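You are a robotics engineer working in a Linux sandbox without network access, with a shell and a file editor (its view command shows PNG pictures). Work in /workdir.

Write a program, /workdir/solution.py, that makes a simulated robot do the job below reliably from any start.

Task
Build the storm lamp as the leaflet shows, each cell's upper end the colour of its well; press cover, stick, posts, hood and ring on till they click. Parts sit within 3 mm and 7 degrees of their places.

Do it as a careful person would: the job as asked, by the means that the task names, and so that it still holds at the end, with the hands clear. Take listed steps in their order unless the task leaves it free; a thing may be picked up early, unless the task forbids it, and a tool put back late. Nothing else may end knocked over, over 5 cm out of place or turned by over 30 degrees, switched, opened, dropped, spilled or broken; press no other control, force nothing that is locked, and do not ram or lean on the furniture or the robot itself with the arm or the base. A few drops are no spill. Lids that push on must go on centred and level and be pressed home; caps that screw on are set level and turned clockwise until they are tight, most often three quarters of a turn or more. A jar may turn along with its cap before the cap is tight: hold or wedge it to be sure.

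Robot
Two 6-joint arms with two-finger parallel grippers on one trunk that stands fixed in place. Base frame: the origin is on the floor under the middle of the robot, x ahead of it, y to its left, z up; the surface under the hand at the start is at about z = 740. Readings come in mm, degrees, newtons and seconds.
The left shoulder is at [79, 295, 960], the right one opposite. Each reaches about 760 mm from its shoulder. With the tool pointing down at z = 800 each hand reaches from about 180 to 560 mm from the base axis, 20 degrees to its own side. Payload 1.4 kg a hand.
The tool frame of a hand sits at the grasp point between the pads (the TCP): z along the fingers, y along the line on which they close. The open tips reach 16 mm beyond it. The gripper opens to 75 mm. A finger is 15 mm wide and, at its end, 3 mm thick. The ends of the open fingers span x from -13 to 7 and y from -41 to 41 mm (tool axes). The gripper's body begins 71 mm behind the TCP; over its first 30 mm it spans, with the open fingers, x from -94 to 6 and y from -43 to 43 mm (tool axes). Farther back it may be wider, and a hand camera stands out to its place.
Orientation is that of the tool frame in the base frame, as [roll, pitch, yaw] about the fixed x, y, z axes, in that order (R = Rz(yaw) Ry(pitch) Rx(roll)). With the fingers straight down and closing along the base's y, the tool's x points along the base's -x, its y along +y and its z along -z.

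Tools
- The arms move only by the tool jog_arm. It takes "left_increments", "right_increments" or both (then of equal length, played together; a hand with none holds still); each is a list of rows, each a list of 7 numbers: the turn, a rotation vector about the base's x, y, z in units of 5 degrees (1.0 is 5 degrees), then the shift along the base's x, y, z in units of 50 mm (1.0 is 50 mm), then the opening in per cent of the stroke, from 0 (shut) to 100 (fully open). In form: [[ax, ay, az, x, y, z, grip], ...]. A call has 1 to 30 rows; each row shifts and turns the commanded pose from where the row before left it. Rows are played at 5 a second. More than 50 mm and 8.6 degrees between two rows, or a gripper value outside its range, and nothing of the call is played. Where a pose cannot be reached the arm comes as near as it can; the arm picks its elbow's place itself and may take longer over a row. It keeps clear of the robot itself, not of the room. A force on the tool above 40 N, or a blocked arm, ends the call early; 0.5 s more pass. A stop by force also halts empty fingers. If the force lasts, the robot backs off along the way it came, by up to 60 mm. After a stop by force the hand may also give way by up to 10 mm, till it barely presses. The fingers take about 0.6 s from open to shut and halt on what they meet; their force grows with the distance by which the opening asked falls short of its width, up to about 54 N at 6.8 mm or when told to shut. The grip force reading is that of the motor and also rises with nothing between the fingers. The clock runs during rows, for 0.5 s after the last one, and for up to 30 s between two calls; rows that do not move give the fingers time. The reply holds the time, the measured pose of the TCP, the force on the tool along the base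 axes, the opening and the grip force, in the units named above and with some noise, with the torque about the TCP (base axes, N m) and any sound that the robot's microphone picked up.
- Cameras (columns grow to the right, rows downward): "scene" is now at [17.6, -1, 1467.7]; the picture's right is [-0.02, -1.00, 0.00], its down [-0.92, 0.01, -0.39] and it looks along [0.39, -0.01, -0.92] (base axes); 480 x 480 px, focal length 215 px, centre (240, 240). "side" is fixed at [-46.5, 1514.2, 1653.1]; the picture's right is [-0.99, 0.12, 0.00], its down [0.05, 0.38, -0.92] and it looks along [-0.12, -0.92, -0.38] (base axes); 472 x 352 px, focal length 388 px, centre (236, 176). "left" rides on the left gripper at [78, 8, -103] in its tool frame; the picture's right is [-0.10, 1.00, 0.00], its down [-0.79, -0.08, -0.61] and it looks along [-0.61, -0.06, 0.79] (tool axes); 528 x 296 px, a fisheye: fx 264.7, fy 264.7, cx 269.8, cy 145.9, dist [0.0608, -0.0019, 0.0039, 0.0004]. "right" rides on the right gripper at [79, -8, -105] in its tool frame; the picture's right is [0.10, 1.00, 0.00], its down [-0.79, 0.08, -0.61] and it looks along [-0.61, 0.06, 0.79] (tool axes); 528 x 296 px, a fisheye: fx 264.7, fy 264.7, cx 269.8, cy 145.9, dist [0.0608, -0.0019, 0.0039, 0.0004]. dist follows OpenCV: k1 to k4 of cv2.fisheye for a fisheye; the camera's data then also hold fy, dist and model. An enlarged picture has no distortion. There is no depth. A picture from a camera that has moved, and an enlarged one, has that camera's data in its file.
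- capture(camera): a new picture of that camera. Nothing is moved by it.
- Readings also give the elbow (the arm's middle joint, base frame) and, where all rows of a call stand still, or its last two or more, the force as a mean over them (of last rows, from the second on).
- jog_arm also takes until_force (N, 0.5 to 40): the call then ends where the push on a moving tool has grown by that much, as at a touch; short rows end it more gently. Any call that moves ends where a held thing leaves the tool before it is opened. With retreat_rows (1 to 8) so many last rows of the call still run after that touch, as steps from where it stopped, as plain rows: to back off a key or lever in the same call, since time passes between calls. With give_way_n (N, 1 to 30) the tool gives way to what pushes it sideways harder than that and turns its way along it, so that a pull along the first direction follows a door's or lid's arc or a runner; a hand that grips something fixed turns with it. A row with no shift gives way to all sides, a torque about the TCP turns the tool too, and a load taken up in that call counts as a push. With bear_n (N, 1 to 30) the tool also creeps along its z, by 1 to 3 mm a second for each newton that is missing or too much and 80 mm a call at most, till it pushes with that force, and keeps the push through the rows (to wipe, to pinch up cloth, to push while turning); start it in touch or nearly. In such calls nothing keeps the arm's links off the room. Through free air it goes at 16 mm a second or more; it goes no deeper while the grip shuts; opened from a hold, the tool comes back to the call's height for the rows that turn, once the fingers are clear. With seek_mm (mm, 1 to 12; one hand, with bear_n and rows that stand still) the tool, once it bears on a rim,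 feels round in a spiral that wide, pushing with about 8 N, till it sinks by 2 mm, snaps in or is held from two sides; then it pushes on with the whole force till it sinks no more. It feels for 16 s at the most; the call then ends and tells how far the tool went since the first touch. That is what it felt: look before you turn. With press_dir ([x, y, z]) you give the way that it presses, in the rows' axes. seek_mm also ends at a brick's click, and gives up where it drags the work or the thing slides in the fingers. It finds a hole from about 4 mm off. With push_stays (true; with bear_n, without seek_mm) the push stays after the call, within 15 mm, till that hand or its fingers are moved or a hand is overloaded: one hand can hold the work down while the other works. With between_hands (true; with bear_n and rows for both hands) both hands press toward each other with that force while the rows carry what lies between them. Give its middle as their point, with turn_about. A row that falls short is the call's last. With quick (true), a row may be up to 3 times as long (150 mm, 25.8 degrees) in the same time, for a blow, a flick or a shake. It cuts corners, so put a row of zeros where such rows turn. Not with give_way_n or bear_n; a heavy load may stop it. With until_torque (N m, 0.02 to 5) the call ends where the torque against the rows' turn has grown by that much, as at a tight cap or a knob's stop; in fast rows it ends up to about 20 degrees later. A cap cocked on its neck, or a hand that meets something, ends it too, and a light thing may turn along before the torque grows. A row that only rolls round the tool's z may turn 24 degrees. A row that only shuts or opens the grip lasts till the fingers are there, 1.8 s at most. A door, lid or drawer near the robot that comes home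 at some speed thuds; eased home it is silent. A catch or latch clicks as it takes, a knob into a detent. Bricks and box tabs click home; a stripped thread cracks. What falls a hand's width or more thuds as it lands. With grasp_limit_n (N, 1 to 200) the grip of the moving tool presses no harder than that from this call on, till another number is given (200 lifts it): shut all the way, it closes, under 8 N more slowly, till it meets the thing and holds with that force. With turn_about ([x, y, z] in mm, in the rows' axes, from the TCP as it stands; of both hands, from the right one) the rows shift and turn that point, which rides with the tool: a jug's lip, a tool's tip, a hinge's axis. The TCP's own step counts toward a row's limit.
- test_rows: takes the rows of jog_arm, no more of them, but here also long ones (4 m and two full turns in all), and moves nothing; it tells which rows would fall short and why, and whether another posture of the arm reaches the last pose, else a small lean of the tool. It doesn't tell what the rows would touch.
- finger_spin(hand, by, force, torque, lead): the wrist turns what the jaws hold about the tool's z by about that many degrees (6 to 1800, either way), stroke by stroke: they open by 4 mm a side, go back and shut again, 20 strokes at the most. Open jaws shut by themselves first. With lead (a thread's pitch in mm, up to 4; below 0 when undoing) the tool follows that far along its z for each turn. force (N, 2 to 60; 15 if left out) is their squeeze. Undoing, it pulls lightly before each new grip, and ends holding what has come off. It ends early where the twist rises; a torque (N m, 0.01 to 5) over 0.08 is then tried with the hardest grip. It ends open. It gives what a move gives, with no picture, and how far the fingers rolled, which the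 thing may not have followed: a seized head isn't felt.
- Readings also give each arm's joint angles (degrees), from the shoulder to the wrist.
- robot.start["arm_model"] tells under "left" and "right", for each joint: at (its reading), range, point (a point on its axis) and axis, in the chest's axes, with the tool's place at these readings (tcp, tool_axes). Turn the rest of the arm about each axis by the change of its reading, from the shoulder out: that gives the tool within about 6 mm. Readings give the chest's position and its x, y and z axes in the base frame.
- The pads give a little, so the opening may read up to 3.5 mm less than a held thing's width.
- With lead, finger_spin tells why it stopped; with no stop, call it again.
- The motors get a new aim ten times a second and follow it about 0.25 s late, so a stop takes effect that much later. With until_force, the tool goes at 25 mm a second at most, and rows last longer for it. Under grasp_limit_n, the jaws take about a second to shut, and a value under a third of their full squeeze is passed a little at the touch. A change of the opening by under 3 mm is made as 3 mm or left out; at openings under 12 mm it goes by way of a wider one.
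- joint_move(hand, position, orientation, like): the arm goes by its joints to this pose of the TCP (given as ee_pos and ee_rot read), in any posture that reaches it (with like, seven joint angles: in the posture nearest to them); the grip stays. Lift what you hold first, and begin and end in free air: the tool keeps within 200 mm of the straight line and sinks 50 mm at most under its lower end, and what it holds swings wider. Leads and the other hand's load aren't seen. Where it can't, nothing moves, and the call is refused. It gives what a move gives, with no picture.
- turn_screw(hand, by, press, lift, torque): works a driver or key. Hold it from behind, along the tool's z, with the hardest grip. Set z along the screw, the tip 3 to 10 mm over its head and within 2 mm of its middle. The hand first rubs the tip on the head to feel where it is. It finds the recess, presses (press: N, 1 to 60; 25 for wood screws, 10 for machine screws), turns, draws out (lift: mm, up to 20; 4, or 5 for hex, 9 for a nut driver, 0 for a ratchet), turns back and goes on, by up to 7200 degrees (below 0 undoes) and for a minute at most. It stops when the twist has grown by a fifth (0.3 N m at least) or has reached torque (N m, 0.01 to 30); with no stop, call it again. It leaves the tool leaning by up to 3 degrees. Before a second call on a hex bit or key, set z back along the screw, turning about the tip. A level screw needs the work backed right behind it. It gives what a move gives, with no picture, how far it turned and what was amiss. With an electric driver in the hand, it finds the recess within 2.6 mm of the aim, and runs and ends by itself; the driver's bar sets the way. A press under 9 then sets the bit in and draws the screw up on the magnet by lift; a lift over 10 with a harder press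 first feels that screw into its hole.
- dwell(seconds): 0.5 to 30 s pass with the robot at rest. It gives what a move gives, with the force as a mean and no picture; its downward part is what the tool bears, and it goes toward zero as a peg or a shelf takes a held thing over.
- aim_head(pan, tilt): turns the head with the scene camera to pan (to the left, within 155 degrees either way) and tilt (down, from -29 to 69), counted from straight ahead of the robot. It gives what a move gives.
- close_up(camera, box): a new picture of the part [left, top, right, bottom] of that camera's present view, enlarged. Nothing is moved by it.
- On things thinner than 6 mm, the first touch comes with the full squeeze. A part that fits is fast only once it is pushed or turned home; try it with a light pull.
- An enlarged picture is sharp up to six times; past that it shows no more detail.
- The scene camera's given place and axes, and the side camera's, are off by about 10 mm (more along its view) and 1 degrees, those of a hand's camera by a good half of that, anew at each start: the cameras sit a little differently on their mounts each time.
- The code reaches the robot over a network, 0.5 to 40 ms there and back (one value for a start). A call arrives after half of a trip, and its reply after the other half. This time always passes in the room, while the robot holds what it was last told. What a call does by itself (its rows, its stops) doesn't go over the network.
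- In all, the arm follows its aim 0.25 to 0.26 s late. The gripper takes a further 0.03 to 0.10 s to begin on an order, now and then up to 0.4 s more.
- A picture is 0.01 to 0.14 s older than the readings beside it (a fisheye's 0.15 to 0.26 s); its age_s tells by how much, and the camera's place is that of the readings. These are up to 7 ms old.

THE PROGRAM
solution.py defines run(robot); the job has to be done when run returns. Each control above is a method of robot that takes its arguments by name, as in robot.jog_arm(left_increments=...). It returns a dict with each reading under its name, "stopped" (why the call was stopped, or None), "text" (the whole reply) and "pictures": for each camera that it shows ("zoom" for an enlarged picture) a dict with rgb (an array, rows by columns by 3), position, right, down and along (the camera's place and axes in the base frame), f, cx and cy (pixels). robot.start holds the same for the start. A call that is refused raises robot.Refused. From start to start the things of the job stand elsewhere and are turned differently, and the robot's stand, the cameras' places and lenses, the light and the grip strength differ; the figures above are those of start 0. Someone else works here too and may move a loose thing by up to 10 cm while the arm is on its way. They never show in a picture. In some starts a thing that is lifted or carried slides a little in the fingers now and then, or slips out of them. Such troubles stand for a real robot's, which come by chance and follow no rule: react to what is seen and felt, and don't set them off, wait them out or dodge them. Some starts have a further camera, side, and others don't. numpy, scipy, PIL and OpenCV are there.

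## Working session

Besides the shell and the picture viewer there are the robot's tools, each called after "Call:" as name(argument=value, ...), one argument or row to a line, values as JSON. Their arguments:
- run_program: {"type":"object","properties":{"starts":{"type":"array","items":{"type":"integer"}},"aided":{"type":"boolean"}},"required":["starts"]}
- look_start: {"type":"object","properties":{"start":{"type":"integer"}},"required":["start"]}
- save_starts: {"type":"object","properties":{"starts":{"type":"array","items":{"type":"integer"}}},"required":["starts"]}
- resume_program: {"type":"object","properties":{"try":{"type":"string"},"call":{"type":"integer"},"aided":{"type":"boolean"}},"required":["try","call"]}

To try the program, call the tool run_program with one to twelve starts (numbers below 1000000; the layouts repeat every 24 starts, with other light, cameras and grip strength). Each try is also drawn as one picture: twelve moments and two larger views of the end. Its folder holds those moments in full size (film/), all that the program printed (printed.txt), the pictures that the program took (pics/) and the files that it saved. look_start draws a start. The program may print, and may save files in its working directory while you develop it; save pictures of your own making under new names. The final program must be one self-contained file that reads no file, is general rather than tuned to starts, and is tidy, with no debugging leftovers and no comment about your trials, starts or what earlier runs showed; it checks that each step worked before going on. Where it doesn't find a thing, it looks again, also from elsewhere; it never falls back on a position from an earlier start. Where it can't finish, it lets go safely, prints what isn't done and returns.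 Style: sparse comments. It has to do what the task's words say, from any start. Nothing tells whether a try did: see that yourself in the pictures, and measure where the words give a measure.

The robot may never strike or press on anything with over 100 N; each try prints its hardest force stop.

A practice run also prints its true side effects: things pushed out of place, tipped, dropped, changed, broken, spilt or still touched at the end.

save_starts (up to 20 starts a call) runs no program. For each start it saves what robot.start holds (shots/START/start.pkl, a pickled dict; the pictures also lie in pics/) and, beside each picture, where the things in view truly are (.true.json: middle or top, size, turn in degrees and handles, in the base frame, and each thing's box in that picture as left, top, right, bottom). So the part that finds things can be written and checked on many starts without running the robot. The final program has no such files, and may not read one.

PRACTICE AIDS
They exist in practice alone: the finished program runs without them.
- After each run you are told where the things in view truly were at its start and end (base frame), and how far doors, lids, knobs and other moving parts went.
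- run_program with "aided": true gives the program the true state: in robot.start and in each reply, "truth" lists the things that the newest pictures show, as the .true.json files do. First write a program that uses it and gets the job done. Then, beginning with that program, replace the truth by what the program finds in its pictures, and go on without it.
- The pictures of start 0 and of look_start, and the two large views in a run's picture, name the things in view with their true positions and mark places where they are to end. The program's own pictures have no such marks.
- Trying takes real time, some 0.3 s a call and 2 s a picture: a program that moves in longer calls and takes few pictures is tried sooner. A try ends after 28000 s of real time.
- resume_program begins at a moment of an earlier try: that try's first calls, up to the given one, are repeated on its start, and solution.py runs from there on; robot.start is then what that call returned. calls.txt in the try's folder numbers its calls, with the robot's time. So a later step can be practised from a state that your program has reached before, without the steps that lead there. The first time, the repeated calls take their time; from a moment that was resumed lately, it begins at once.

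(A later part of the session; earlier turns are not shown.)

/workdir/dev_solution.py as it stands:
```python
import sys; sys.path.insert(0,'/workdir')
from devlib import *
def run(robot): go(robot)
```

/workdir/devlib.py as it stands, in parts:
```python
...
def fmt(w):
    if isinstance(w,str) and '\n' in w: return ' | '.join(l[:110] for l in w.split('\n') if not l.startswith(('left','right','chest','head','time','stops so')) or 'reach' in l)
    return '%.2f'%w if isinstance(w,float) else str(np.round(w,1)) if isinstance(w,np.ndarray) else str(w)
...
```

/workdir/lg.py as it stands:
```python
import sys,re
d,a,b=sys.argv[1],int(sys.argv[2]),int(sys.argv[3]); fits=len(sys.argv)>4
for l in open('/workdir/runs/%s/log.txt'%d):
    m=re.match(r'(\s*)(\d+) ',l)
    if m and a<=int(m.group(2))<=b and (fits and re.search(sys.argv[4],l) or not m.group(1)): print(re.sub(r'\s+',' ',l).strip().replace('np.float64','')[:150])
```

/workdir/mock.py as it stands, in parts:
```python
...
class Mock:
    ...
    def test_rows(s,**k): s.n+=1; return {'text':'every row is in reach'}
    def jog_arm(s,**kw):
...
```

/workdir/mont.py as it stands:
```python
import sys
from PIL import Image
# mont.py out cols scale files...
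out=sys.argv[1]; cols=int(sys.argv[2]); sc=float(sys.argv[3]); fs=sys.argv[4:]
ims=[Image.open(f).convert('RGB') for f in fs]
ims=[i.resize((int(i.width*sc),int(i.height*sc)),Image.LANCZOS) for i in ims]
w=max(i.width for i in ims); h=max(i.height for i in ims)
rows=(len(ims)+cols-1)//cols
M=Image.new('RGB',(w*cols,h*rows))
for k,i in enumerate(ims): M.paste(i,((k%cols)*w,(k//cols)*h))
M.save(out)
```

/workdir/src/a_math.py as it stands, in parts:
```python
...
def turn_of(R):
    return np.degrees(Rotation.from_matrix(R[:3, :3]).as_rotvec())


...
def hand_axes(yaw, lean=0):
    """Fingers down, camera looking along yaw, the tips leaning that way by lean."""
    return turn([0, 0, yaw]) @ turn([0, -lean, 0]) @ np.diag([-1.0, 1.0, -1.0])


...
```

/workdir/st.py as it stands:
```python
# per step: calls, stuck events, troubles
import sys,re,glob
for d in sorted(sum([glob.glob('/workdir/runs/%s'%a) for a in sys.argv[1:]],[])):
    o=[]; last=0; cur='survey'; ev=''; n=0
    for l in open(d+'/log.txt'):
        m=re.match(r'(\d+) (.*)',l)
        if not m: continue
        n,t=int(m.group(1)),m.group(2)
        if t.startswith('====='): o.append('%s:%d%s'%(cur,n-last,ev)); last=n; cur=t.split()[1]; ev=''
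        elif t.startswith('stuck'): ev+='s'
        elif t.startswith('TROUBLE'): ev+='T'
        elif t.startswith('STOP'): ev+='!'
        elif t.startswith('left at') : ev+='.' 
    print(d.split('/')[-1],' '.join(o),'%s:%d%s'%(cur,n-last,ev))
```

Call:
run_program(
  starts=[14,17,2,20,23,13],
)

```text
start 14: the program ran to its end; ended at 1400 s after 904 calls; force stops 0; side effects: none; picture: runs/029_start14/film.png
truly, at the start (base frame, mm): lamp base middle [489.0, -60.0, 757.0], turned -90.0 degrees; lamp cell middle [327.0, -82.0, 765.0], turned -88.0 degrees; lamp cell middle [407.0, -18.0, 765.0], turned -154.0 degrees; lamp cell middle [343.0, 76.0, 770.0], turned 97.0 degrees; lamp cell middle [407.0, 84.0, 770.0], turned 97.0 degrees; reflector middle [451.0, -371.0, 753.0], turned -169.0 degrees; clear globe middle [575.0, -335.0, 784.0], turned -87.0 degrees; cell cover middle [386.0, -227.0, 770.0], turned -123.0 degrees; light stick middle [531.0, 181.0, 781.0], turned -83.0 degrees; guard post middle [466.0, 173.0, 798.0], turned -83.0 degrees; guard post middle [477.0, 93.0, 798.0], turned -83.0 degrees; lamp hood middle [540.0, -195.0, 756.0], turned -40.0 degrees; carrying ring middle [582.0, -48.0, 748.0], turned 88.0 degrees; lamp parts board middle [437.0, 129.0, 749.0], turned -83.0 degrees; cross divider middle [360.0, 435.0, 782.0], turned -90.0 degrees; cross divider middle [412.0, 435.0, 782.0], turned -90.0 degrees
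truly, at the end (base frame, mm): lamp base middle [486.0, -63.0, 757.0], turned -88.0 degrees; lamp cell middle [506.0, -80.0, 771.0], turned -71.0 degrees; lamp cell middle [468.0, -45.0, 771.0], turned -167.0 degrees; lamp cell middle [505.0, -44.0, 771.0], turned 68.0 degrees; lamp cell middle [469.0, -82.0, 771.0], turned 85.0 degrees; reflector middle [487.0, -63.0, 819.0], turned -78.0 degrees; clear globe middle [486.0, -63.0, 851.0], turned -55.0 degrees; cell cover middle [487.0, -63.0, 796.0], turned -88.0 degrees; light stick middle [487.0, -63.0, 850.0], turned -119.0 degrees; guard post middle [486.0, -23.0, 856.0], turned -149.0 degrees; guard post middle [488.0, -102.0, 856.0], turned -29.0 degrees; lamp hood middle [487.0, -63.0, 912.0], turned -88.0 degrees; carrying ring middle [487.0, -63.0, 949.0], turned -89.0 degrees; cross divider middle [360.0, 435.0, 782.0], turned -90.0 degrees; cross divider middle [412.0, 435.0, 782.0], turned -90.0 degrees; cross divider middle [464.0, 435.0, 782.0], turned -90.0 degrees
DONE 900
troubles: []

start 17: the program ran to its end; ended at 1323 s after 850 calls; force stops 0; side effects: none; picture: runs/029_start17/film.png
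truly, at the start (base frame, mm): lamp base middle [543.0, -43.0, 757.0], turned -12.0 degrees; lamp cell middle [491.0, 305.0, 765.0], turned -101.0 degrees; lamp cell middle [383.0, 255.0, 765.0], turned -146.0 degrees; lamp cell middle [365.0, 70.0, 770.0], turned 90.0 degrees; lamp cell middle [430.0, 70.0, 770.0], turned 90.0 degrees; reflector middle [508.0, -332.0, 753.0], turned 62.0 degrees; clear globe middle [412.0, -389.0, 784.0], turned 172.0 degrees; cell cover middle [374.0, -139.0, 770.0], turned -136.0 degrees; light stick middle [565.0, 150.0, 781.0], turned -90.0 degrees; guard post middle [500.0, 150.0, 798.0], turned -90.0 degrees; guard post middle [500.0, 70.0, 798.0], turned -90.0 degrees; lamp hood middle [535.0, -197.0, 756.0], turned -44.0 degrees; carrying ring middle [562.0, 210.0, 748.0], turned -82.0 degrees; lamp parts board middle [465.0, 110.0, 749.0], turned -90.0 degrees; cross divider middle [360.0, 435.0, 782.0], turned -90.0 degrees; cross divider middle [412.0, 435.0, 782.0], turned -90.0 degrees
truly, at the end (base frame, mm): lamp base middle [530.0, -42.0, 757.0], turned -19.0 degrees; lamp cell middle [554.0, -30.0, 771.0], turned -165.0 degrees; lamp cell middle [507.0, -52.0, 771.0], turned 170.0 degrees; lamp cell middle [542.0, -64.0, 771.0], turned 42.0 degrees; lamp cell middle [519.0, -17.0, 771.0], turned -47.0 degrees; reflector middle [531.0, -41.0, 819.0], turned 88.0 degrees; clear globe middle [531.0, -42.0, 851.0], turned -146.0 degrees; cell cover middle [531.0, -41.0, 796.0], turned -19.0 degrees; light stick middle [531.0, -41.0, 850.0], turned -110.0 degrees; guard post middle [493.0, -28.0, 856.0], turned -94.0 degrees; guard post middle [568.0, -54.0, 856.0], turned -140.0 degrees; lamp hood middle [531.0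, -41.0, 912.0], turned -19.0 degrees; carrying ring middle [531.0, -41.0, 949.0], turned -20.0 degrees; cross divider middle [360.0, 435.0, 782.0], turned -90.0 degrees; cross divider middle [412.0, 435.0, 782.0], turned -90.0 degrees; cross divider middle [464.0, 435.0, 782.0], turned -90.0 degrees
DONE 846
troubles: ['92 TROUBLE the black cell is not where it should be']

start 2: the program ran to its end; ended at 1496 s after 1009 calls; force stops 0; side effects: none; picture: runs/029_start2/film.png
truly, at the start (base frame, mm): lamp base middle [290.0, 1.0, 757.0], turned 1.0 degrees; lamp cell middle [222.0, 307.0, 765.0], turned -135.0 degrees; lamp cell middle [317.0, 296.0, 765.0], turned 71.0 degrees; lamp cell middle [223.0, 123.0, 770.0], turned 92.0 degrees; lamp cell middle [288.0, 125.0, 770.0], turned 92.0 degrees; reflector middle [224.0, -344.0, 753.0], turned 79.0 degrees; clear globe middle [416.0, -261.0, 784.0], turned -140.0 degrees; cell cover middle [230.0, -157.0, 770.0], turned -114.0 degrees; light stick middle [421.0, 209.0, 781.0], turned -88.0 degrees; guard post middle [356.0, 207.0, 798.0], turned -88.0 degrees; guard post middle [358.0, 127.0, 798.0], turned -88.0 degrees; lamp hood middle [371.0, -145.0, 756.0], turned 11.0 degrees; carrying ring middle [396.0, 43.0, 748.0], turned -86.0 degrees; lamp parts board middle [322.0, 166.0, 749.0], turned -88.0 degrees; storm lamp leaflet middle [574.0, 2.0, 873.0], turned -90.0 degrees; cross divider middle [314.0, 485.0, 782.0], turned -90.0 degrees
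truly, at the end (base frame, mm): lamp base middle [291.0, -3.0, 757.0], turned 1.0 degrees; lamp cell middle [309.0, 17.0, 771.0], turned -32.0 degrees; lamp cell middle [273.0, -21.0, 771.0], turned -60.0 degrees; lamp cell middle [310.0, -21.0, 771.0], turned 61.0 degrees; lamp cell middle [273.0, 16.0, 771.0], turned 91.0 degrees; clear globe middle [291.0, -2.0, 851.0], turned -80.0 degrees; cell cover middle [291.0, -2.0, 796.0], turned 1.0 degrees; guard post middle [252.0, -3.0, 856.0], turned -74.0 degrees; guard post middle [331.0, -2.0, 856.0], turned -59.0 degrees; lamp hood middle [291.0, -2.0, 912.0], turned 1.0 degrees; carrying ring middle [291.0, -2.0, 949.0], turned -179.0 degrees; skimming bowl leaflet middle [576.0, -435.0, 873.0], turned 90.0 degrees; short mould wall middle [370.0, 485.0, 771.0], turned -90.0 degrees; cross divider middle [314.0, 485.0, 782.0], turned -90.0 degrees; short mould wall middle [428.0, 485.0, 771.0], turned -90.0 degrees; picnic box leaflet middle [576.0, 439.0, 873.0], turned 90.0 degrees
DONE 1005
troubles: []

start 20: the program ran to its end; ended at 1079 s after 712 calls; force stops 0; side effects: none; picture: runs/029_start20/film.png
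truly, at the start (base frame, mm): lamp base middle [413.0, -40.0, 757.0], turned -70.0 degrees; lamp cell middle [284.0, 2.0, 765.0], turned -119.0 degrees; lamp cell middle [496.0, 205.0, 765.0], turned -44.0 degrees; lamp cell middle [265.0, 70.0, 770.0], turned 90.0 degrees; lamp cell middle [330.0, 70.0, 770.0], turned 90.0 degrees; reflector middle [374.0, -324.0, 753.0], turned 87.0 degrees; clear globe middle [476.0, -385.0, 784.0], turned -76.0 degrees; cell cover middle [296.0, -201.0, 770.0], turned -150.0 degrees; light stick middle [465.0, 150.0, 781.0], turned -90.0 degrees; guard post middle [400.0, 150.0, 798.0], turned -90.0 degrees; guard post middle [400.0, 70.0, 798.0], turned -90.0 degrees; lamp hood middle [446.0, -193.0, 756.0], turned -67.0 degrees; carrying ring middle [375.0, 243.0, 748.0], turned 132.0 degrees; cross divider middle [260.0, 435.0, 782.0], turned -90.0 degrees; cross divider middle [312.0, 435.0, 782.0], turned -90.0 degrees; cross divider middle [364.0, 435.0, 782.0], turned -90.0 degrees
truly, at the end (base frame, mm): lamp base middle [413.0, -38.0, 757.0], turned -70.0 degrees; lamp cell middle [390.0, -27.0, 771.0], turned -114.0 degrees; lamp cell middle [438.0, -49.0, 771.0], turned -69.0 degrees; lamp cell middle [425.0, -13.0, 771.0], turned 95.0 degrees; lamp cell middle [403.0, -61.0, 771.0], turned 66.0 degrees; reflector middle [414.0, -37.0, 819.0], turned 134.0 degrees; clear globe middle [414.0, -38.0, 851.0], turned -39.0 degrees; cell cover middle [414.0, -38.0, 796.0], turned -70.0 degrees; guard post middle [400.0, -1.0, 856.0], turned -130.0 degrees; guard post middle [427.0, -75.0, 856.0], turned -25.0 degrees; lamp hood middle [414.0, -38.0, 912.0], turned -70.0 degrees; carrying ring middle [414.0,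 -38.0, 949.0], turned -70.0 degrees; cross divider middle [364.0, 435.0, 782.0], turned -90.0 degrees; short mould wall middle [420.0, 435.0, 771.0], turned -90.0 degrees; cross divider middle [312.0, 435.0, 782.0], turned -90.0 degrees; short mould wall middle [478.0, 435.0, 771.0], turned -90.0 degrees
DONE 708
troubles: []

start 23: the program ran to its end; ended at 1274 s after 842 calls; force stops 0; side effects: none; picture: runs/029_start23/film.png
truly, at the start (base frame, mm): lamp base middle [535.0, -54.0, 757.0], turned -18.0 degrees; lamp cell middle [345.0, -48.0, 765.0], turned 23.0 degrees; lamp cell middle [415.0, -55.0, 765.0], turned 78.0 degrees; lamp cell middle [375.0, 57.0, 770.0], turned 89.0 degrees; lamp cell middle [440.0, 56.0, 770.0], turned 89.0 degrees; reflector middle [517.0, -395.0, 753.0], turned -151.0 degrees; clear globe middle [429.0, -350.0, 784.0], turned -102.0 degrees; cell cover middle [368.0, -199.0, 770.0], turned -131.0 degrees; light stick middle [576.0, 133.0, 781.0], turned -91.0 degrees; guard post middle [511.0, 135.0, 798.0], turned -91.0 degrees; guard post middle [510.0, 55.0, 798.0], turned -91.0 degrees; lamp hood middle [532.0, -210.0, 756.0], turned -33.0 degrees; carrying ring middle [470.0, 243.0, 748.0], turned 28.0 degrees; lamp parts board middle [476.0, 95.0, 749.0], turned -91.0 degrees; cross divider middle [360.0, 435.0, 782.0], turned -90.0 degrees; cross divider middle [412.0, 435.0, 782.0], turned -90.0 degrees
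truly, at the end (base frame, mm): lamp base middle [537.0, -51.0, 757.0], turned -19.0 degrees; lamp cell middle [561.0, -39.0, 771.0], turned 4.0 degrees; lamp cell middle [514.0, -63.0, 771.0], turned 74.0 degrees; lamp cell middle [526.0, -27.0, 771.0], turned 58.0 degrees; lamp cell middle [549.0, -74.0, 771.0], turned 70.0 degrees; reflector middle [537.0, -50.0, 819.0], turned -64.0 degrees; clear globe middle [537.0, -50.0, 851.0], turned -75.0 degrees; cell cover middle [537.0, -51.0, 796.0], turned -19.0 degrees; light stick middle [537.0, -51.0, 850.0], turned -78.0 degrees; guard post middle [500.0, -38.0, 856.0], turned -94.0 degrees; guard post middle [574.0, -63.0, 856.0], turned -154.0 degrees; lamp hood middle [537.0, -51.0, 912.0], turned -19.0 degrees; carrying ring middle [537.0, -51.0, 949.0], turned -19.0 degrees; cross divider middle [360.0, 435.0, 782.0], turned -90.0 degrees; cross divider middle [412.0, 435.0, 782.0], turned -90.0 degrees; cross divider middle [464.0, 435.0, 782.0], turned -90.0 degrees
DONE 837
troubles: []

start 13: the program ran to its end; ended at 1241 s after 810 calls; force stops 0; side effects: none; picture: runs/029_start13/film.png
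truly, at the start (base frame, mm): lamp base middle [402.0, -92.0, 757.0], turned -70.0 degrees; lamp cell middle [523.0, 184.0, 765.0], turned -13.0 degrees; lamp cell middle [391.0, 203.0, 765.0], turned 43.0 degrees; lamp cell middle [315.0, 20.0, 770.0], turned 90.0 degrees; lamp cell middle [380.0, 20.0, 770.0], turned 90.0 degrees; reflector middle [451.0, -365.0, 753.0], turned 131.0 degrees; clear globe middle [470.0, -464.0, 784.0], turned 63.0 degrees; cell cover middle [343.0, -234.0, 770.0], turned -135.0 degrees; light stick middle [515.0, 100.0, 781.0], turned -90.0 degrees; guard post middle [450.0, 100.0, 798.0], turned -90.0 degrees; guard post middle [450.0, 20.0, 798.0], turned -90.0 degrees; lamp hood middle [474.0, -218.0, 756.0], turned -4.0 degrees; carrying ring middle [527.0, -107.0, 748.0], turned 27.0 degrees; cross divider middle [310.0, 385.0, 782.0], turned -90.0 degrees; cross divider middle [362.0, 385.0, 782.0], turned -90.0 degrees; cross divider middle [414.0, 385.0, 782.0], turned -90.0 degrees
truly, at the end (base frame, mm): lamp base middle [402.0, -91.0, 757.0], turned -70.0 degrees; lamp cell middle [379.0, -80.0, 771.0], turned -37.0 degrees; lamp cell middle [427.0, -102.0, 771.0], turned 4.0 degrees; lamp cell middle [414.0, -67.0, 771.0], turned 80.0 degrees; lamp cell middle [392.0, -115.0, 771.0], turned 51.0 degrees; reflector middle [403.0, -91.0, 819.0], turned 169.0 degrees; clear globe middle [403.0, -91.0, 851.0], turned 115.0 degrees; cell cover middle [403.0, -91.0, 796.0], turned -70.0 degrees; light stick middle [403.0, -91.0, 850.0], turned -114.0 degrees; guard post middle [389.0, -54.0, 856.0], turned -130.0 degrees; guard post middle [417.0, -128.0, 856.0], turned -10.0 degrees; lamp hood middle [403.0, -91.0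, 912.0], turned -70.0 degrees; carrying ring middle [403.0, -91.0, 949.0], turned -71.0 degrees; cross divider middle [362.0, 385.0, 782.0], turned -90.0 degrees; cross divider middle [414.0, 385.0, 782.0], turned -90.0 degrees; cross divider middle [310.0, 385.0, 782.0], turned -90.0 degrees
DONE 805
troubles: ['726 TROUBLE the ring sits badly in the fingers']
```

```bash
cd /workdir
python st.py '029*'; grep -h "hardest\|STOP" runs/029*/log.txt | head; python lg.py 029_start17 70 125; python lg.py 029_start13 695 810
```

```text
029_start13 survey:105 s0:47. s1:47. s2:63s. s3:43. s4:58. s5:88s. s6:53. s7:53. s8:44. s9:48s. s10:59. s11:97Ts. s12:0
029_start14 survey:95 s0:47s. s1:56. s2:88s. s3:43. s4:46. s5:65!. s6:41. s7:48. s8:56. s9:141sss. s10:56. s11:118ss. s12:0
029_start17 survey:75 s0:116!T. s1:62. s2:60. s3:70. s4:77s. s5:69!. s6:44. s7:40. s8:49. s9:65. s10:54s. s11:65!. s12:0
029_start2 survey:98 s0:57. s1:46. s2:51. s3:65. s4:148sss. s5:168ssss. s6:41. s7:38. s8:77s. s9:75s. s10:57. s11:84. s12:0
029_start20 survey:75 s0:42. s1:49. s2:53. s3:44. s4:54. s5:58. s6:44. s7:67s. s8:58. s9:39. s10:51. s11:74. s12:0
029_start23 survey:68 s0:51. s1:66. s2:75s. s3:62. s4:66. s5:64!. s6:55. s7:37. s8:46. s9:105ss. s10:69s. s11:73s. s12:0
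433 STOP heard: snap | stopped in row 8 (left hand): the arm was blocked; the commanded pose is now the measured one
92 STOP stopped in row 6 (right hand): the held thing left the tool; the commanded pose is now the measured one
522 STOP heard: snap | stopped in row 9 (left hand): the arm was blocked; the commanded pose is now the measured one
839 STOP heard: snap | stopped in row 9 (right hand): the arm was blocked; the commanded pose is now the measured one
445 STOP heard: snap | stopped in row 6 (left hand): the arm was blocked; the commanded pose is now the measured one
72 inspect black cell [(0.26), (0.41)] black cell
72 view 24 1.45
75 inspect black cell [(0.27), (0.4)] black cell
75 relay ring 13.08 11.34 [422.9 -41.4 754.2]
75 ===== s0 t=77
75 plan black cell 1.22 right 30.28
88 width 24.20
92 STOP stopped in row 6 (right hand): the held thing left the tool; the commanded pose is now the measured one
92 TROUBLE the black cell is not where it should be
96 view 149 1.33
99 find black cell ((462.5351777568216), (50.730593209236886)) 0.10
100 find black cell ((550.0), (40.0)) 0.16
101 find black cell ((390.0), (360.0)) 0.13
101 view 124 1.17
104 find black cell ((390.0), (40.0)) 0.14
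104 view 104 1.22
107 find black cell ((390.0), (200.0)) 0.07
107 view 147 1.33
110 find black cell ((550.0), (200.0)) 0.12
112 view 131 1.25
115 find black cell ((390.0), (-120.0)) 0.37
115 view 122 1.19
118 inspect black cell [(0.49), (0.33)] red cell
120 view 122 1.37
123 inspect black cell [(0.49), (0.32)] red cell
125 view 102 1.75
697 off [ 0.2 0.2 4.7 -0.2 0.1 -0.3] [5.3 3.1 1.5]
698 press 6 [ 0.3 -0.2 2.3 -0.4 0. -0.3] [0.9 0.9 1.8]
699 press 12 [ 0.5 -0.2 -0.4 -0.4 -0.1 -0.3] [ 0. -0.1 8.8]
700 press 18 [ 0.7 -0.8 -1.8 -0.3 -0.1 -0.3] [ 0.3 -0. 14.8]
701 press 24 [ 0.7 -1.3 -3.2 -0.2 -0. -0.3] [ 0.5 0.3 21.2] heard: snap
704 off [-0.1 -0.1 0.2 0.2 0.1 -0.3] [-1.2 -0.7 -0.5]
708 off [-0.1 0.1 0.2 0.3 -0. -0.3] [-1.8 -1.1 -2.4]
708 left at [-0.1 0.1 0.2 0.3 -0. -0.3] True
708 ===== s11 t=172
708 plan ring 5.88 left 21.48
723 width 21.20
726 TROUBLE the ring sits badly in the fingers
727 plan pass 4.35 right 20.00 [ 327.7 -82.9 1053.4]
745 width 42.90
749 view 45 1.56
754 off [ 0.5 1.3 31.6 0.8 -0.6 -0.4] [-0.4 0. -0.3]
761 off [ 0.6 2. 18.7 0.4 0.2 -0.3] [0.9 0.4 0.3]
768 off [ 0.1 -0.1 16.1 -0.7 0.4 -1.4] [-3.1 -1.7 0.3]
775 off [-0.7 0.9 17.7 -0.5 0.4 0.8] [-4.1 -2.2 1. ]
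782 off [-0.4 1. 17.7 -0.7 0.4 0.7] [-0.7 0.4 -0.1]
790 off [ 1.7 1. 11. 0.4 0.1 -0.3] [1.7 1.2 1.1]
790 stuck at 8
794 off [ 0.2 -0. 2. -0.7 -0.1 -0.4] [-1.5 -0.8 0.2]
795 press 6 [ 0. -0.3 1. -0.4 0. -0.3] [2.5 2.2 5.8]
796 press 12 [ 0.2 -0.6 -0.2 -0.3 -0. -0.2] [0.5 0.5 9.9]
797 press 18 [ 0.3 -1.1 -1.3 -0.4 -0. -0.2] [ 0.5 0.9 15.3]
798 press 24 [ 0.9 -3.9 -5. -0.8 -0.1 -0.2] [ 1.3 1. 21.8] heard: snap
801 off [ 0. 0.3 0.3 0.3 0.1 -0.2] [-0.4 -0.2 0.7]
805 off [-0.1 0. 0.5 0.1 -0. -0.7] [-1.4 -0.5 -1.1]
805 left at [-0.1 0. 0.5 0.1 -0. -0.7] True
805 ===== s12 t=186
```

```bash
cd /workdir && grep -H "wells\|marks\|inspect\|survey " runs/029*/log.txt | sed 's/runs.029_start//; s/.log.txt//; s/np.float64//g; s/[()]//g' | cut -c1-150 | grep -v survey | awk '{printf "%s | ", $0} END {print ""}' | sed 's/inspect //g' | fold -w 4000
```

```text
13:58 base [0.51] base | 13:58 marks base {0: 0.55, 90: 0.03, 180: 0.0, 270: 0.04} | 13:58 wells [9.4 0.2 9.1 0.2] | 13:61 cover [0.42] cover | 13:61 marks cover {0: 0.71, 180: 0.0} | 13:64 reflector [0.4] reflector | 13:67 ring [0.41] ring | 13:72 black cell [0.23, 0.34] black cell | 13:75 black cell [0.23, 0.35] black cell | 14:54 base [0.54] base | 14:54 marks base {0: 0.53, 90: 0.11, 180: 0.04, 270: 0.03} | 14:54 wells [9.4 0.6 9.5 0.7] | 14:57 cover [0.47] cover | 14:57 marks cover {0: 0.76, 180: 0.0} | 14:60 globe [0.61] globe | 14:63 reflector [0.43] reflector | 14:66 ring [0.4] ring | 14:71 black cell [0.24, 0.42] black cell | 17:60 base [0.55] base | 17:60 marks base {0: 0.45, 90: 0.03, 180: 0.01, 270: 0.03} | 17:60 wells [9.2 0.7 9.4 0.7] | 17:63 cover [0.45] cover | 17:63 marks cover {0: 0.81, 180: 0.0} | 17:66 reflector [0.37] reflector | 17:69 ring [0.5] ring | 17:72 black cell [0.26, 0.41] black cell | 17:75 black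 cell [0.27, 0.4] black cell | 17:118 black cell [0.49, 0.33] red cell | 17:123 black cell [0.49, 0.32] red cell | 17:129 black cell [] None | 17:135 black cell [0.45, 0.46] black cell | 2:54 base [0.46] base | 2:54 marks base {0: 0.44, 90: 0.04, 180: 0.03, 270: 0.12} | 2:54 wells [9.2 0.4 9.1 0.4] | 2:57 cover [0.38] cover | 2:57 marks cover {0: 0.59, 180: 0.0} | 2:60 hood [0.45] hood | 2:63 reflector [0.34] reflector | 2:66 ring [0.46] ring | 2:69 red cell [0.37, 0.14] red cell | 2:72 black cell [0.21, 0.36] black cell | 2:75 black cell [0.21, 0.35] black cell | 20:58 base [0.52] base | 20:58 marks base {0: 0.56, 90: 0.02, 180: 0.0, 270: 0.02} | 20:58 wells [9.4 0.3 9.5 0.3] | 20:61 cover [0.43] cover | 20:61 marks cover {0: 0.72, 180: 0.0} | 20:64 reflector [0.36] reflector | 20:67 ring [0.54] ring | 20:72 black cell [0.22, 0.41] black cell | 20:75 black cell [0.28, 0.41] black cell | 23:54 base [0.57] base | 23:54 marks base {0: 0.5, 90: 0.03, 180: 0.07, 270: 0.11} | 23:54 wells [9.4 0.4 9.4 0.4] | 23:57 cover [0.49] cover | 23:57 marks cover {0: 0.0, 180: 0.01} | 23:62 cover [0.4] cover | 23:62 marks cover {0: 0.6, 180: 0.0} | 23:65 reflector [0.28] reflector | 23:68 ring [0.35] ring | 
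```

```bash
cd /workdir && python lg.py 029_start17 125 195 | cut -c1-100 | head -30; ls runs/029_start17/ov | awk -F. '$1>=112 && $1<=160' | tr '\n' ' '; ls runs/029_start17/pics | grep png | awk -F_ '$1>=105 && $1<=160' | tr '\n' ' '; grep "===== s4" runs/029*/log.txt
```

```text
125 view 102 1.75
129 inspect black cell [] None
132 view 127 1.40
135 inspect black cell [(0.45), (0.46)] black cell
135 plan black cell 2.27 left 30.00
145 width 24.20
147 plan pass 5.28 right 30.00 [ 370.3 -57.4 1005.1]
163 width 24.00
167 view 22 1.93
172 off [ 2.2 -3.3 45.2 -0.6 0. -0.1] [-6.7 -2.8 -0.8]
176 off [-1.3 -2. 30.8 -0.4 0.3 0.2] [-2.7 -1.4 -0.4]
181 off [ 0.3 -0.1 31.5 -0. -0.2 1. ] [-3.8 -2.6 0.4]
184 off [-0.6 -0.7 14.9 -0.4 0.1 -0.8] [ 4.5 3.3 -0.9]
187 off [-0.6 -0.5 -0.1 -0.3 -0.1 -0.7] [0.9 0.1 0.7]
191 off [-0.6 -0.5 -0.1 -0.3 0.2 -0.7] [ 2.2 0.5 -0.3]
191 left at [-0.6 -0.5 -0.1 -0.3 0.2 -0.7] False
191 ===== s1 t=96
191 plan black cell 1.26 right 30.07
0138.jpg 0139.jpg 0142.jpg 0144.jpg 0147.jpg 0150.jpg 0153.jpg 0154.jpg 0158.jpg 0159.jpg 106_zoom.png 108_zoom.png 113_zoom.png 123_zoom.png 124_zoom.png 125_zoom.png 128_zoom.png 132_zoom.png 135_zoom.png 141_zoom.png 144_zoom.png 150_zoom.png 157_zoom.png runs/029_start13/log.txt:305 ===== s4 t=114
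runs/029_start14/log.txt:329 ===== s4 t=113
runs/029_start17/log.txt:383 ===== s4 t=123
runs/029_start2/log.txt:317 ===== s4 t=108
runs/029_start20/log.txt:263 ===== s4 t=104
runs/029_start23/log.txt:322 ===== s4 t=112
```

```bash
cd /workdir && r=runs/029_start17; L=""; for s in 13:305 14:329 17:383 2:317 20:263 23:322; do d=runs/029_start${s%:*}/ov; n=${s#*:}; L="$L $d/$(ls $d | awk -F. -v n=$n '$1<=n' | tail -2 | head -1)"; done; python mont.py pics/a.png 4 0.7 $r/pics/{123,124,125,128,132,135}_zoom.png $L
```

```text
(no output)
```

View /workdir/pics/a.png

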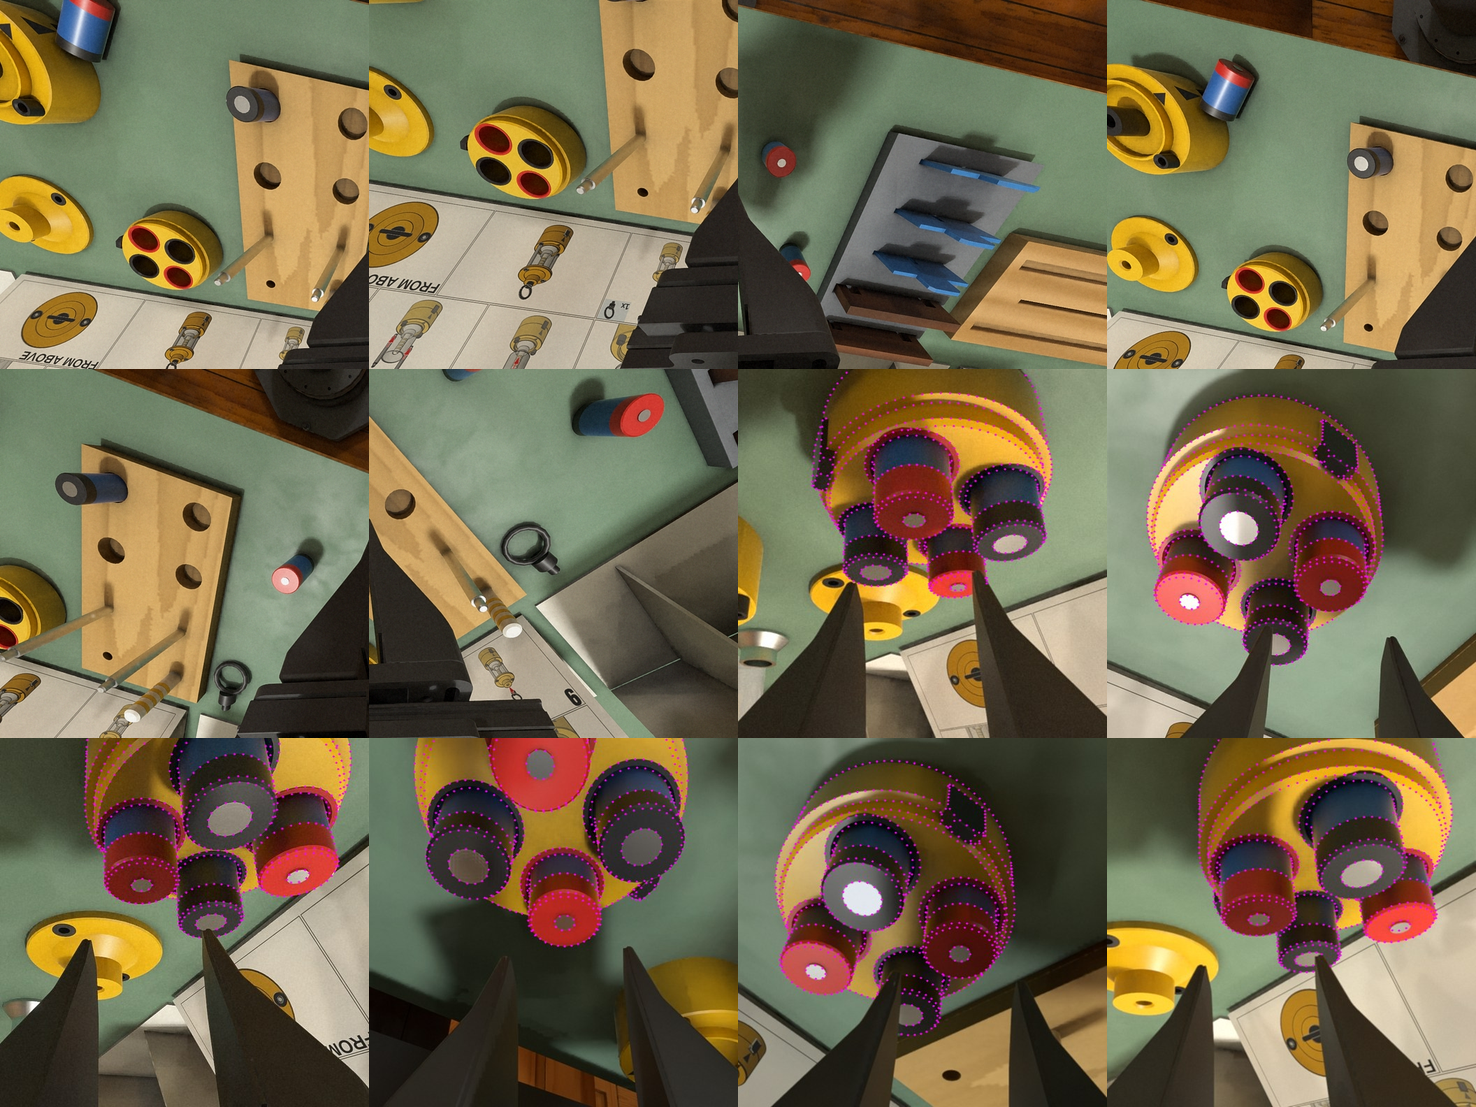

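```bash
cd /workdir && sh_() { python lg.py $1 $2 $3 | sed 's/\] \[.*\]/]/; s/ off / /' | tr '\n' '|' | fold -w 4000; echo; echo; }; sh_ 029_start2 317 640; sh_ 029_start14 585 730; sh_ 029_start23 590 700; python lg.py 029_start17 505 530
```

```text
317 [-1.3 0.8 -0.8 0.3 1.7 -0.1]|317 left at [-1.3 0.8 -0.8 0.3 1.7 -0.1] False|317 ===== s4 t=108|317 plan cover 1.69 left 20.05|330 width 22.80|337 view 35 2.22|342 [-3.3 -0.7 43.3 -0.2 0.6 -4.2]|348 [ 1.8 -1.3 12.7 -0.5 0.1 0.3]|355 [ 0.1 -0.5 12.8 -0.5 0.7 -0.1]|362 [ 0.1 -0. 11. -0.3 0.9 -0. ]|369 [ 0.7 -0.4 12. 0.1 0.2 -0. ]|377 [ 2.2 -4. 8.3 -0.4 0.1 -0.1]|377 stuck at 2.50|381 [ 2.3 -3.9 8.7 -0.8 -0.1 0. ]|384 [ 2.3 -2. 13.2 -0.3 -0. 0.3]|388 [ 1.4 -1.1 13.4 -0.1 0.2 0.1]|395 [ 0.5 -0.3 10.6 0.3 0.6 -0.2]|400 [ 0.5 -0. 11.1 0.3 0.6 -0.2]|408 [ 2.2 -4.1 7.9 -0.1 0.3 0. ]|408 stuck at 2.50|412 [ 2.1 -4.4 8.6 -0.6 0.1 -0.3]|415 [ 0.9 1. 10.2 0.2 0.1 0.5]|421 [ 0.9 -1.4 13.1 -0.3 0. 0.4]|428 [ 2.6 -0.8 13.9 -0. -0.3 -0.1]|432 [ 0.6 -0.6 10.4 0.2 0.3 -0.1]|439 [ 2.7 -3.7 8.3 -0.3 -0.1 -0.3]|439 stuck at 2.50|443 [ 2.7 -3.7 8.6 -0.3 -0.2 -0.4]|446 [-0.4 1. 11.4 0.2 0.2 0.4]|451 [-0.9 -0.2 11.8 -0.1 0.3 0.6]|454 [ 0.2 -0.2 1.6 0.3 -0.1 0.1]|455 press 6 [-0.5 0.2 1.1 0.4 0. 0. ]|456 press 12 [-1. 0.7 0.6 0.4 0.1 0. ]|457 press 18 [-1.4 0.7 -0.2 0.3 0.1 0. ]|458 press 24 [-2. 1.3 -1. 0.4 0.2 0. ] heard: snap|461 [ 0. -0.1 -0.3 -0.2 0.1 0. ]|465 [ 0.1 -0.2 -0. -0.4 -0.1 -0.1]|465 left at [ 0.1 -0.2 -0. -0.4 -0.1 -0.1] True|465 ===== s5 t=139|465 plan stick 2.09 left 0.13|481 width 14.60|486 view 51 1.77|491 [-1.8 -0.9 27.5 -0.4 0. -0.1]|499 [-1.3 -1.6 14.4 0.1 -0.1 -0.3]|506 [ 0.1 0.2 16.1 0.5 -0.3 -0.7]|513 [-1.2 -1.6 16.6 0.3 -0.1 -0.8]|520 [ 0.2 0.2 15.8 1.1 -0.9 0.4]|528 [-2.5 -3.3 10.9 -0.4 0.2 0.1]|528 stuck at 7.50|532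 [-2.8 -3.6 10.8 -0.9 0.6 -0.1]|535 [-3.5 -4.7 17.4 -0.9 0.5 -0.1]|542 [ 0.5 1.2 12.4 0.7 -0.6 0.5]|546 [-0.3 -0.3 16.3 0.1 -0.3 0.2]|550 [-0.2 -0.1 15.3 0.3 -0.4 -0. ]|553 [-3. -3.6 10.9 -0.7 0.4 -0.4]|553 stuck at 7.50|557 [-3.2 -3.7 10.9 -0.7 0.5 -0.2]|560 [-3.4 -4. 17.6 -0.8 0.5 -0.2]|567 [ 0.8 0.3 16.3 0.3 -0.6 0.1]|574 [ 0.9 -0.9 16.8 0. -0.6 -0. ]|581 [ 0.7 -0.3 15. 0.4 -0.5 -1.1]|589 [-2.3 -2.4 10.8 -0.6 0.3 0.1]|589 stuck at 7.50|593 [-2.4 -2.5 10.8 -0.6 0.5 -0.1]|596 [-2.6 -3. 17. -0.6 0.4 -0.2]|600 [-1.6 -0.4 15.5 0.2 -0.1 0.8]|603 [-0.9 -0.3 15.6 0.2 -0. -0.3]|606 [-3.4 -3.7 10.8 -0.6 0.5 -0.1]|606 stuck at 7.50|610 [-3.5 -3.7 11. -0.9 0.7 -0.2]|613 [-1.3 -0.5 13.4 -0.2 0.1 -0.2]|619 [-0.1 0.9 16. -0.1 -0.2 1.1]|622 [-0.1 0.2 8.7 0.2 -0.1 0.2]|623 press 6 [-0.2 -0. 8.3 0.1 -0. 0.1]|624 press 12 [ 0.3 0.2 5.1 0.3 -0.2 0.1]|625 press 18 [ 0.6 -0.4 0.5 0. -0.2 0.1]|626 press 24 [ 0.9 -0.5 -1.7 0.1 -0.3 0. ] heard: snap|629 [-0.1 0.1 -0.7 0.1 -0.1 -0. ]|633 [-0.1 0.1 -0.6 0.2 -0.1 -0. ]|633 left at [-0.1 0.1 -0.6 0.2 -0.1 -0. ] True|633 ===== s6 t=158|633 plan reflector 0.84 right 10.01|

585 [ 0. 0.1 0. 0. 0.1 -0.3]|585 left at [ 0. 0.1 0. 0. 0.1 -0.3] True|585 ===== s9 t=147|585 plan post 5.18 left 30.03|598 width 8.50|604 view 31 1.80|609 [-5.2 3.2 26.6 1.1 0.6 0.1]|617 [-0.9 -8.5 9.2 0.1 0.6 -0.8]|624 [-3.6 2.4 9.6 1. 0.6 0.3]|631 [-1.1 -1. 13.1 0.4 -0.1 -0.2]|638 [-0.7 1. 12.5 0.8 -0.1 0.5]|646 [-2.3 -3.1 9. 0.3 0.2 -0.2]|646 stuck at 4|650 [-2.2 -3.1 9.1 0.3 -0.1 -0.6]|653 [-0.8 -5.8 12.4 -0.4 -0.1 -0.6]|660 [-5.2 -1.6 9.3 0.6 0.6 0.4]|667 [-1.1 -1.1 14.4 1.3 -0.7 0.1]|674 [-1.3 -1.7 10.9 1.1 -0.4 0.9]|682 [-2. -2.5 9.2 0.7 0.3 -0.3]|682 stuck at 4|686 [-2. -2.6 9.3 0.4 -0.2 -0.5]|689 [-2. -3.7 9.6 -0.2 0.6 -0.3]|696 [-0.3 -0.6 12. 0.5 0.3 0.2]|703 [-1. -1.4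 12. 0.8 0.1 -1.6]|710 [-1.6 -0.7 11. 0.8 0.4 -0. ]|718 [ 0.3 -0.5 7.2 0.5 -0. -0.3]|718 stuck at 4|722 [-0.1 0.1 0.1 0.1 -0.1 -0.9]|726 [-0.1 0.2 0.1 -0. -0. -0.9]|726 left at [-0.1 0.2 0.1 -0. -0. -0.9] True|726 ===== s10 t=163|726 plan hood 1.79 right 20.06|

590 [ 0.1 -0. -5.3 0.6 2.1 0.4]|590 left at [ 0.1 -0. -5.3 0.6 2.1 0.4] True|590 ===== s9 t=147|590 plan post 4.74 left 30.03|602 width 8.40|608 view 43 1.55|613 [-3.6 3.8 23.8 0.4 1.3 -0.6]|621 [-3.3 0.6 13.7 -0.3 0.4 -0. ]|628 [-0.6 0.4 9.7 0.1 0.2 -0.9]|635 [ 0. 0.5 14. -0.1 0.1 -0.2]|640 [-0.3 0.3 11.2 -0.1 0.2 0.1]|647 [-1.4 2.2 9.1 0.4 0.3 -0.3]|647 stuck at 4|651 [-2.5 -0. 8.9 0. -0. -0.5]|654 [ 0.8 -1.7 15.9 -0.4 -0.4 0.1]|661 [-2.4 2. 9.4 0.1 0.1 0.9]|667 [-1.2 0.5 12.4 -0.3 -0.2 1.1]|674 [-1.3 0. 13.9 -0.5 -0.5 1.2]|682 [-0. -0.4 6.8 0.1 -0.2 -0.7]|682 stuck at 4|686 [ 0. 0.1 1.1 -0.2 -0.3 -0.3]|687 press 6 [-0.9 0.6 -1.1 0. 0. -0.2]|688 press 12 [-1.5 1.6 -3. 0.2 0.2 -0.2] heard: snap|691 [-0.1 0.1 -0.1 0. -0.1 -0.3]|695 [-0. 0. 0. 0.1 0.1 -0.3]|695 left at [-0. 0. 0. 0.1 0.1 -0.3] True|695 ===== s10 t=159|695 plan hood 4.10 right 30.09|

510 off [-0.6 0.6 17.9 0.4 -0.8 -0.2] [-7.2 5.6 -3.2]
518 off [-0.2 0. 8.9 0.2 -0.2 0.1] [-6.6 5.1 -2.7]
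519 press 6 [ 0.6 -0.5 7.2 0.1 -0. 0. ] [ 1.4 -1.3 4.3]
520 press 12 [-2.5 0.1 0.2 0.2 0.5 -0. ] [ 4.9 -4.3 12.4]
521 press 18 [-3.5 -0.6 -2.3 -0. 0.7 -0.1] [-4.1 2.9 14.2]
522 STOP heard: snap | stopped in row 9 (left hand): the arm was blocked; the commanded pose is now the measured one
522 press 24 [-0.9 0.1 -2.1 0.2 0.1 0. ] [-3.3 1.7 20.4] heard: snap | stopped in row 9 (left hand): the arm was blocked; the commanded pose is now th
525 off [-0.1 0.1 -0.8 0.1 -0.1 0.1] [0.6 0.5 0.9]
529 off [-0. 0. -0.7 0.1 -0.3 0.1] [ 6.5 -3.1 0.8]
529 left at [-0. 0. -0.7 0.1 -0.3 0.1] True
529 ===== s6 t=142
529 plan reflector 1.23 right 29.98
```

```bash
cd /workdir && export OMP_NUM_THREADS=1; cat > q1.py <<'E'
from devlib import *
for st in (2,14,20):
  for f in sorted(glob.glob('runs/029_start%d/ck_s*.pkl'%st),key=lambda f:int(f.split('_')[-1][:-4]))[2::2]:
    j=pickle.load(open(f,'rb')); print(st,f.split('/')[-1][3:-4].ljust(8),*[a.learnt[k].round(1) for a in j.arms for k in(0,1)])
E
python q1.py | sed 's/  */ /g; s/0\.\([0-9]\)/.\1/g'
```

```text
2 s2_201 [ .3 -0. .1 -.2 -.1 -.2] [.2 0. .1 .1 .2 .1] [-0. -.1 -.1 -.1 -.2 0. ] [.2 .1 .1 .2 .3 .1]
2 s4_317 [ .5 -.4 .1 .2 -.3 -.5] [.2 .1 .2 .2 .2 .1] [ .1 .1 -.2 .1 -.1 -.1] [ .1 .1 -.1 0. .3 .2]
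2 s6_633 [ .5 -.8 .8 -.8 -.1 -.7] [.2 .2 .1 .2 .3 .2] [ .2 .2 -.1 -0. -.1 -.1] [ 0. .1 -0. .2 .3 .2]
2 s8_712 [ .9 -.5 .5 -.5 -.4 -.9] [ .1 -0. -.1 0. .2 0. ] [ .1 .3 -.3 -.3 -.1 .1] [.1 .2 0. .1 .2 0. ]
2 s10_864 [ .7 -.9 .8 -.5 -.1 -.6] [.3 .1 0. .1 .3 .1] [ .2 .4 -.1 -.3 -0. .1] [ .1 .1 -0. .1 .3 -.1]
2 s12_1005 [ .7 -.5 .5 .1 -.6 -.8] [.3 .2 .3 .1 .2 .1] [-.2 .2 -.2 -.2 0. .4] [-0. .3 .2 .3 .3 .1]
14 s2_198 [-.1 -0. 0. 0. 0. 0. ] [ .1 -.1 .2 .1 .1 -.1] [-.1 .2 -.7 .3 0. -.1] [ .2 .2 -.1 .2 .2 .3]
14 s4_329 [ 0. -0. .1 0. -0. 0. ] [ .1 -0. 0. .1 .2 -0. ] [-.2 -.1 -.4 -.1 -0. -0. ] [.1 .1 .2 .1 .2 .2]
14 s6_440 [ 0. -.3 -.2 -.1 0. .1] [.1 .1 .2 .2 .1 .1] [-.3 -.2 0. -.2 .2 .2] [.2 0. 0. .1 .2 .2]
14 s8_529 [ 0. -.3 -.6 -0. -.1 .3] [-.1 -0. -0. .2 .3 .2] [-.2 -.1 -.3 -.1 .1 .2] [.2 .1 .1 .3 .3 .2]
14 s10_726 [ .2 .2 -.9 -.2 -.8 -0. ] [-0. .2 .4 .4 .3 .1] [-.2 .3 -.8 .3 .3 .1] [.1 .1 .3 .3 .4 .1]
14 s12_900 [ .5 -.1 -.9 .7 -.5 -.4] [.2 .2 .4 .7 .7 .4] [-.2 .3 -.7 -.1 .1 .3] [ .2 .2 -0. .3 .5 .2]
20 s2_166 [-.1 -.4 .2 -.1 .1 .1] [.3 .3 .2 .2 .2 .2] [-.1 0. -.1 -.1 -0. -0. ] [ .1 .1 -.1 .1 .3 .1]
20 s4_263 [-.1 -.3 .2 -.2 .1 0. ] [.3 .2 .1 .3 .3 .3] [-.1 -0. 0. -.2 -0. .2] [ .1 .1 -.1 .1 .2 -.1]
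20 s6_375 [-0. -.2 -.2 .1 .1 -0. ] [.2 .2 .3 .3 .3 .3] [ 0. -.1 -0. -0. -0. 0. ] [.2 .1 0. .1 .3 0. ]
20 s8_486 [-.1 -.1 -.2 -0. .1 0. ] [.1 .2 .3 .3 .2 .2] [-.1 -.8 .4 -.3 -.1 .1] [ .2 .1 -.1 0. .2 .1]
20 s10_583 [-.2 -0. -.4 .1 .1 -.1] [.1 .3 .2 .2 .3 .3] [-0. -.7 .7 -.3 -0. .1] [ .3 -0. -.1 -.1 .3 .1]
20 s12_708 [-.2 -.2 -.3 -.1 -.3 .3] [.2 .3 .1 .3 .5 .4] [ 0. -.5 .5 0. 0. -.1] [ .2 .2 .1 .1 .3 -0. ]
```

```bash
cd /workdir && cat > solution.py <<'E'
import sys; sys.path.insert(0,'/workdir')
from devlib import *
def run(robot):
    def P(r): return np.r_[r['left_ee_pos'],r['left_ee_rot']]
    def jog(rows,**k): return robot.jog_arm(left_increments=[list(map(float,r)) for r in rows],**k)
    def mean():
        o=[]
        for s in(1,-1):
            jog([[0,0,s*.5,s*.3,s*.3,s*.3,50]]*1+[[0,0,0,0,0,0,50]]*2)
            o.append(jog([[0,0,-s*.5,-s*.3,-s*.3,-s*.3,50]]*1+[[0,0,0,0,0,0,50]]*4))
        R=[Rotation.from_euler('xyz',r['left_ee_rot'],degrees=True).as_matrix() for r in o]
        return np.r_[np.mean([r['left_ee_pos'] for r in o],0),np.mean([turn_of(x@hand_axes(0).T) for x in R],0)]
    m=mean(); print('base',m)
    print(robot.test_rows(left_increments=[[0,0,0,.1,0,0,50]])['text'])
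    for name,row in (('.004',[0,0,.004,0,.004,0]),('.0004',[0,0,.0004,0,.0004,0]),('.014',[0,0,.014,0,.014,0])):
        n=10 if name=='.0004' else 3
        for _ in range(n): jog([row+[50]]*30)
        m2=mean(); print(name,'want',n*30*row[4]*50,n*30*row[2]*5,'got',m2-m); m=m2
        jog([[0,0,-n*30*row[2]/3,0,-n*30*row[4]/3,0,50]]*3); m2=mean(); print('  back',m2-m); m=m2
    rng=np.random.default_rng(0)
    for name,a,b in (('shift',0,.5),('turn',1,0),('both',.8,.4)):
        for _ in range(6):
            rows=[]
            for k in range(7):
                d=np.r_[rng.uniform(-a,a,3),rng.uniform(-b,b,3)]; rows+=[[*d,50],[*(-d*.31),50],[*(-d*.42),50],[*(-d*.27),50]]
            r=jog(rows)
            if r['stopped'] or 'reach' in r['text']: print(fmt(r['text']))
        m2=mean(); print(name,m2-m); m=m2
    for k in range(6):
        r=jog([[0]*6+[0]]*7,grasp_limit_n=200); jog([[0]*6+[50]]*4,grasp_limit_n=200)
    m2=mean(); print('grip',m2-m); m=m2
    for k in range(6):
        robot.jog_arm(right_increments=[[0,0,0,0,0,.1*(-1)**k,50]]*4); robot.close_up(camera='left',box=[100,100,200,200])
    m2=mean(); print('other',m2-m); m=m2
E
```

```text
(no output)
```

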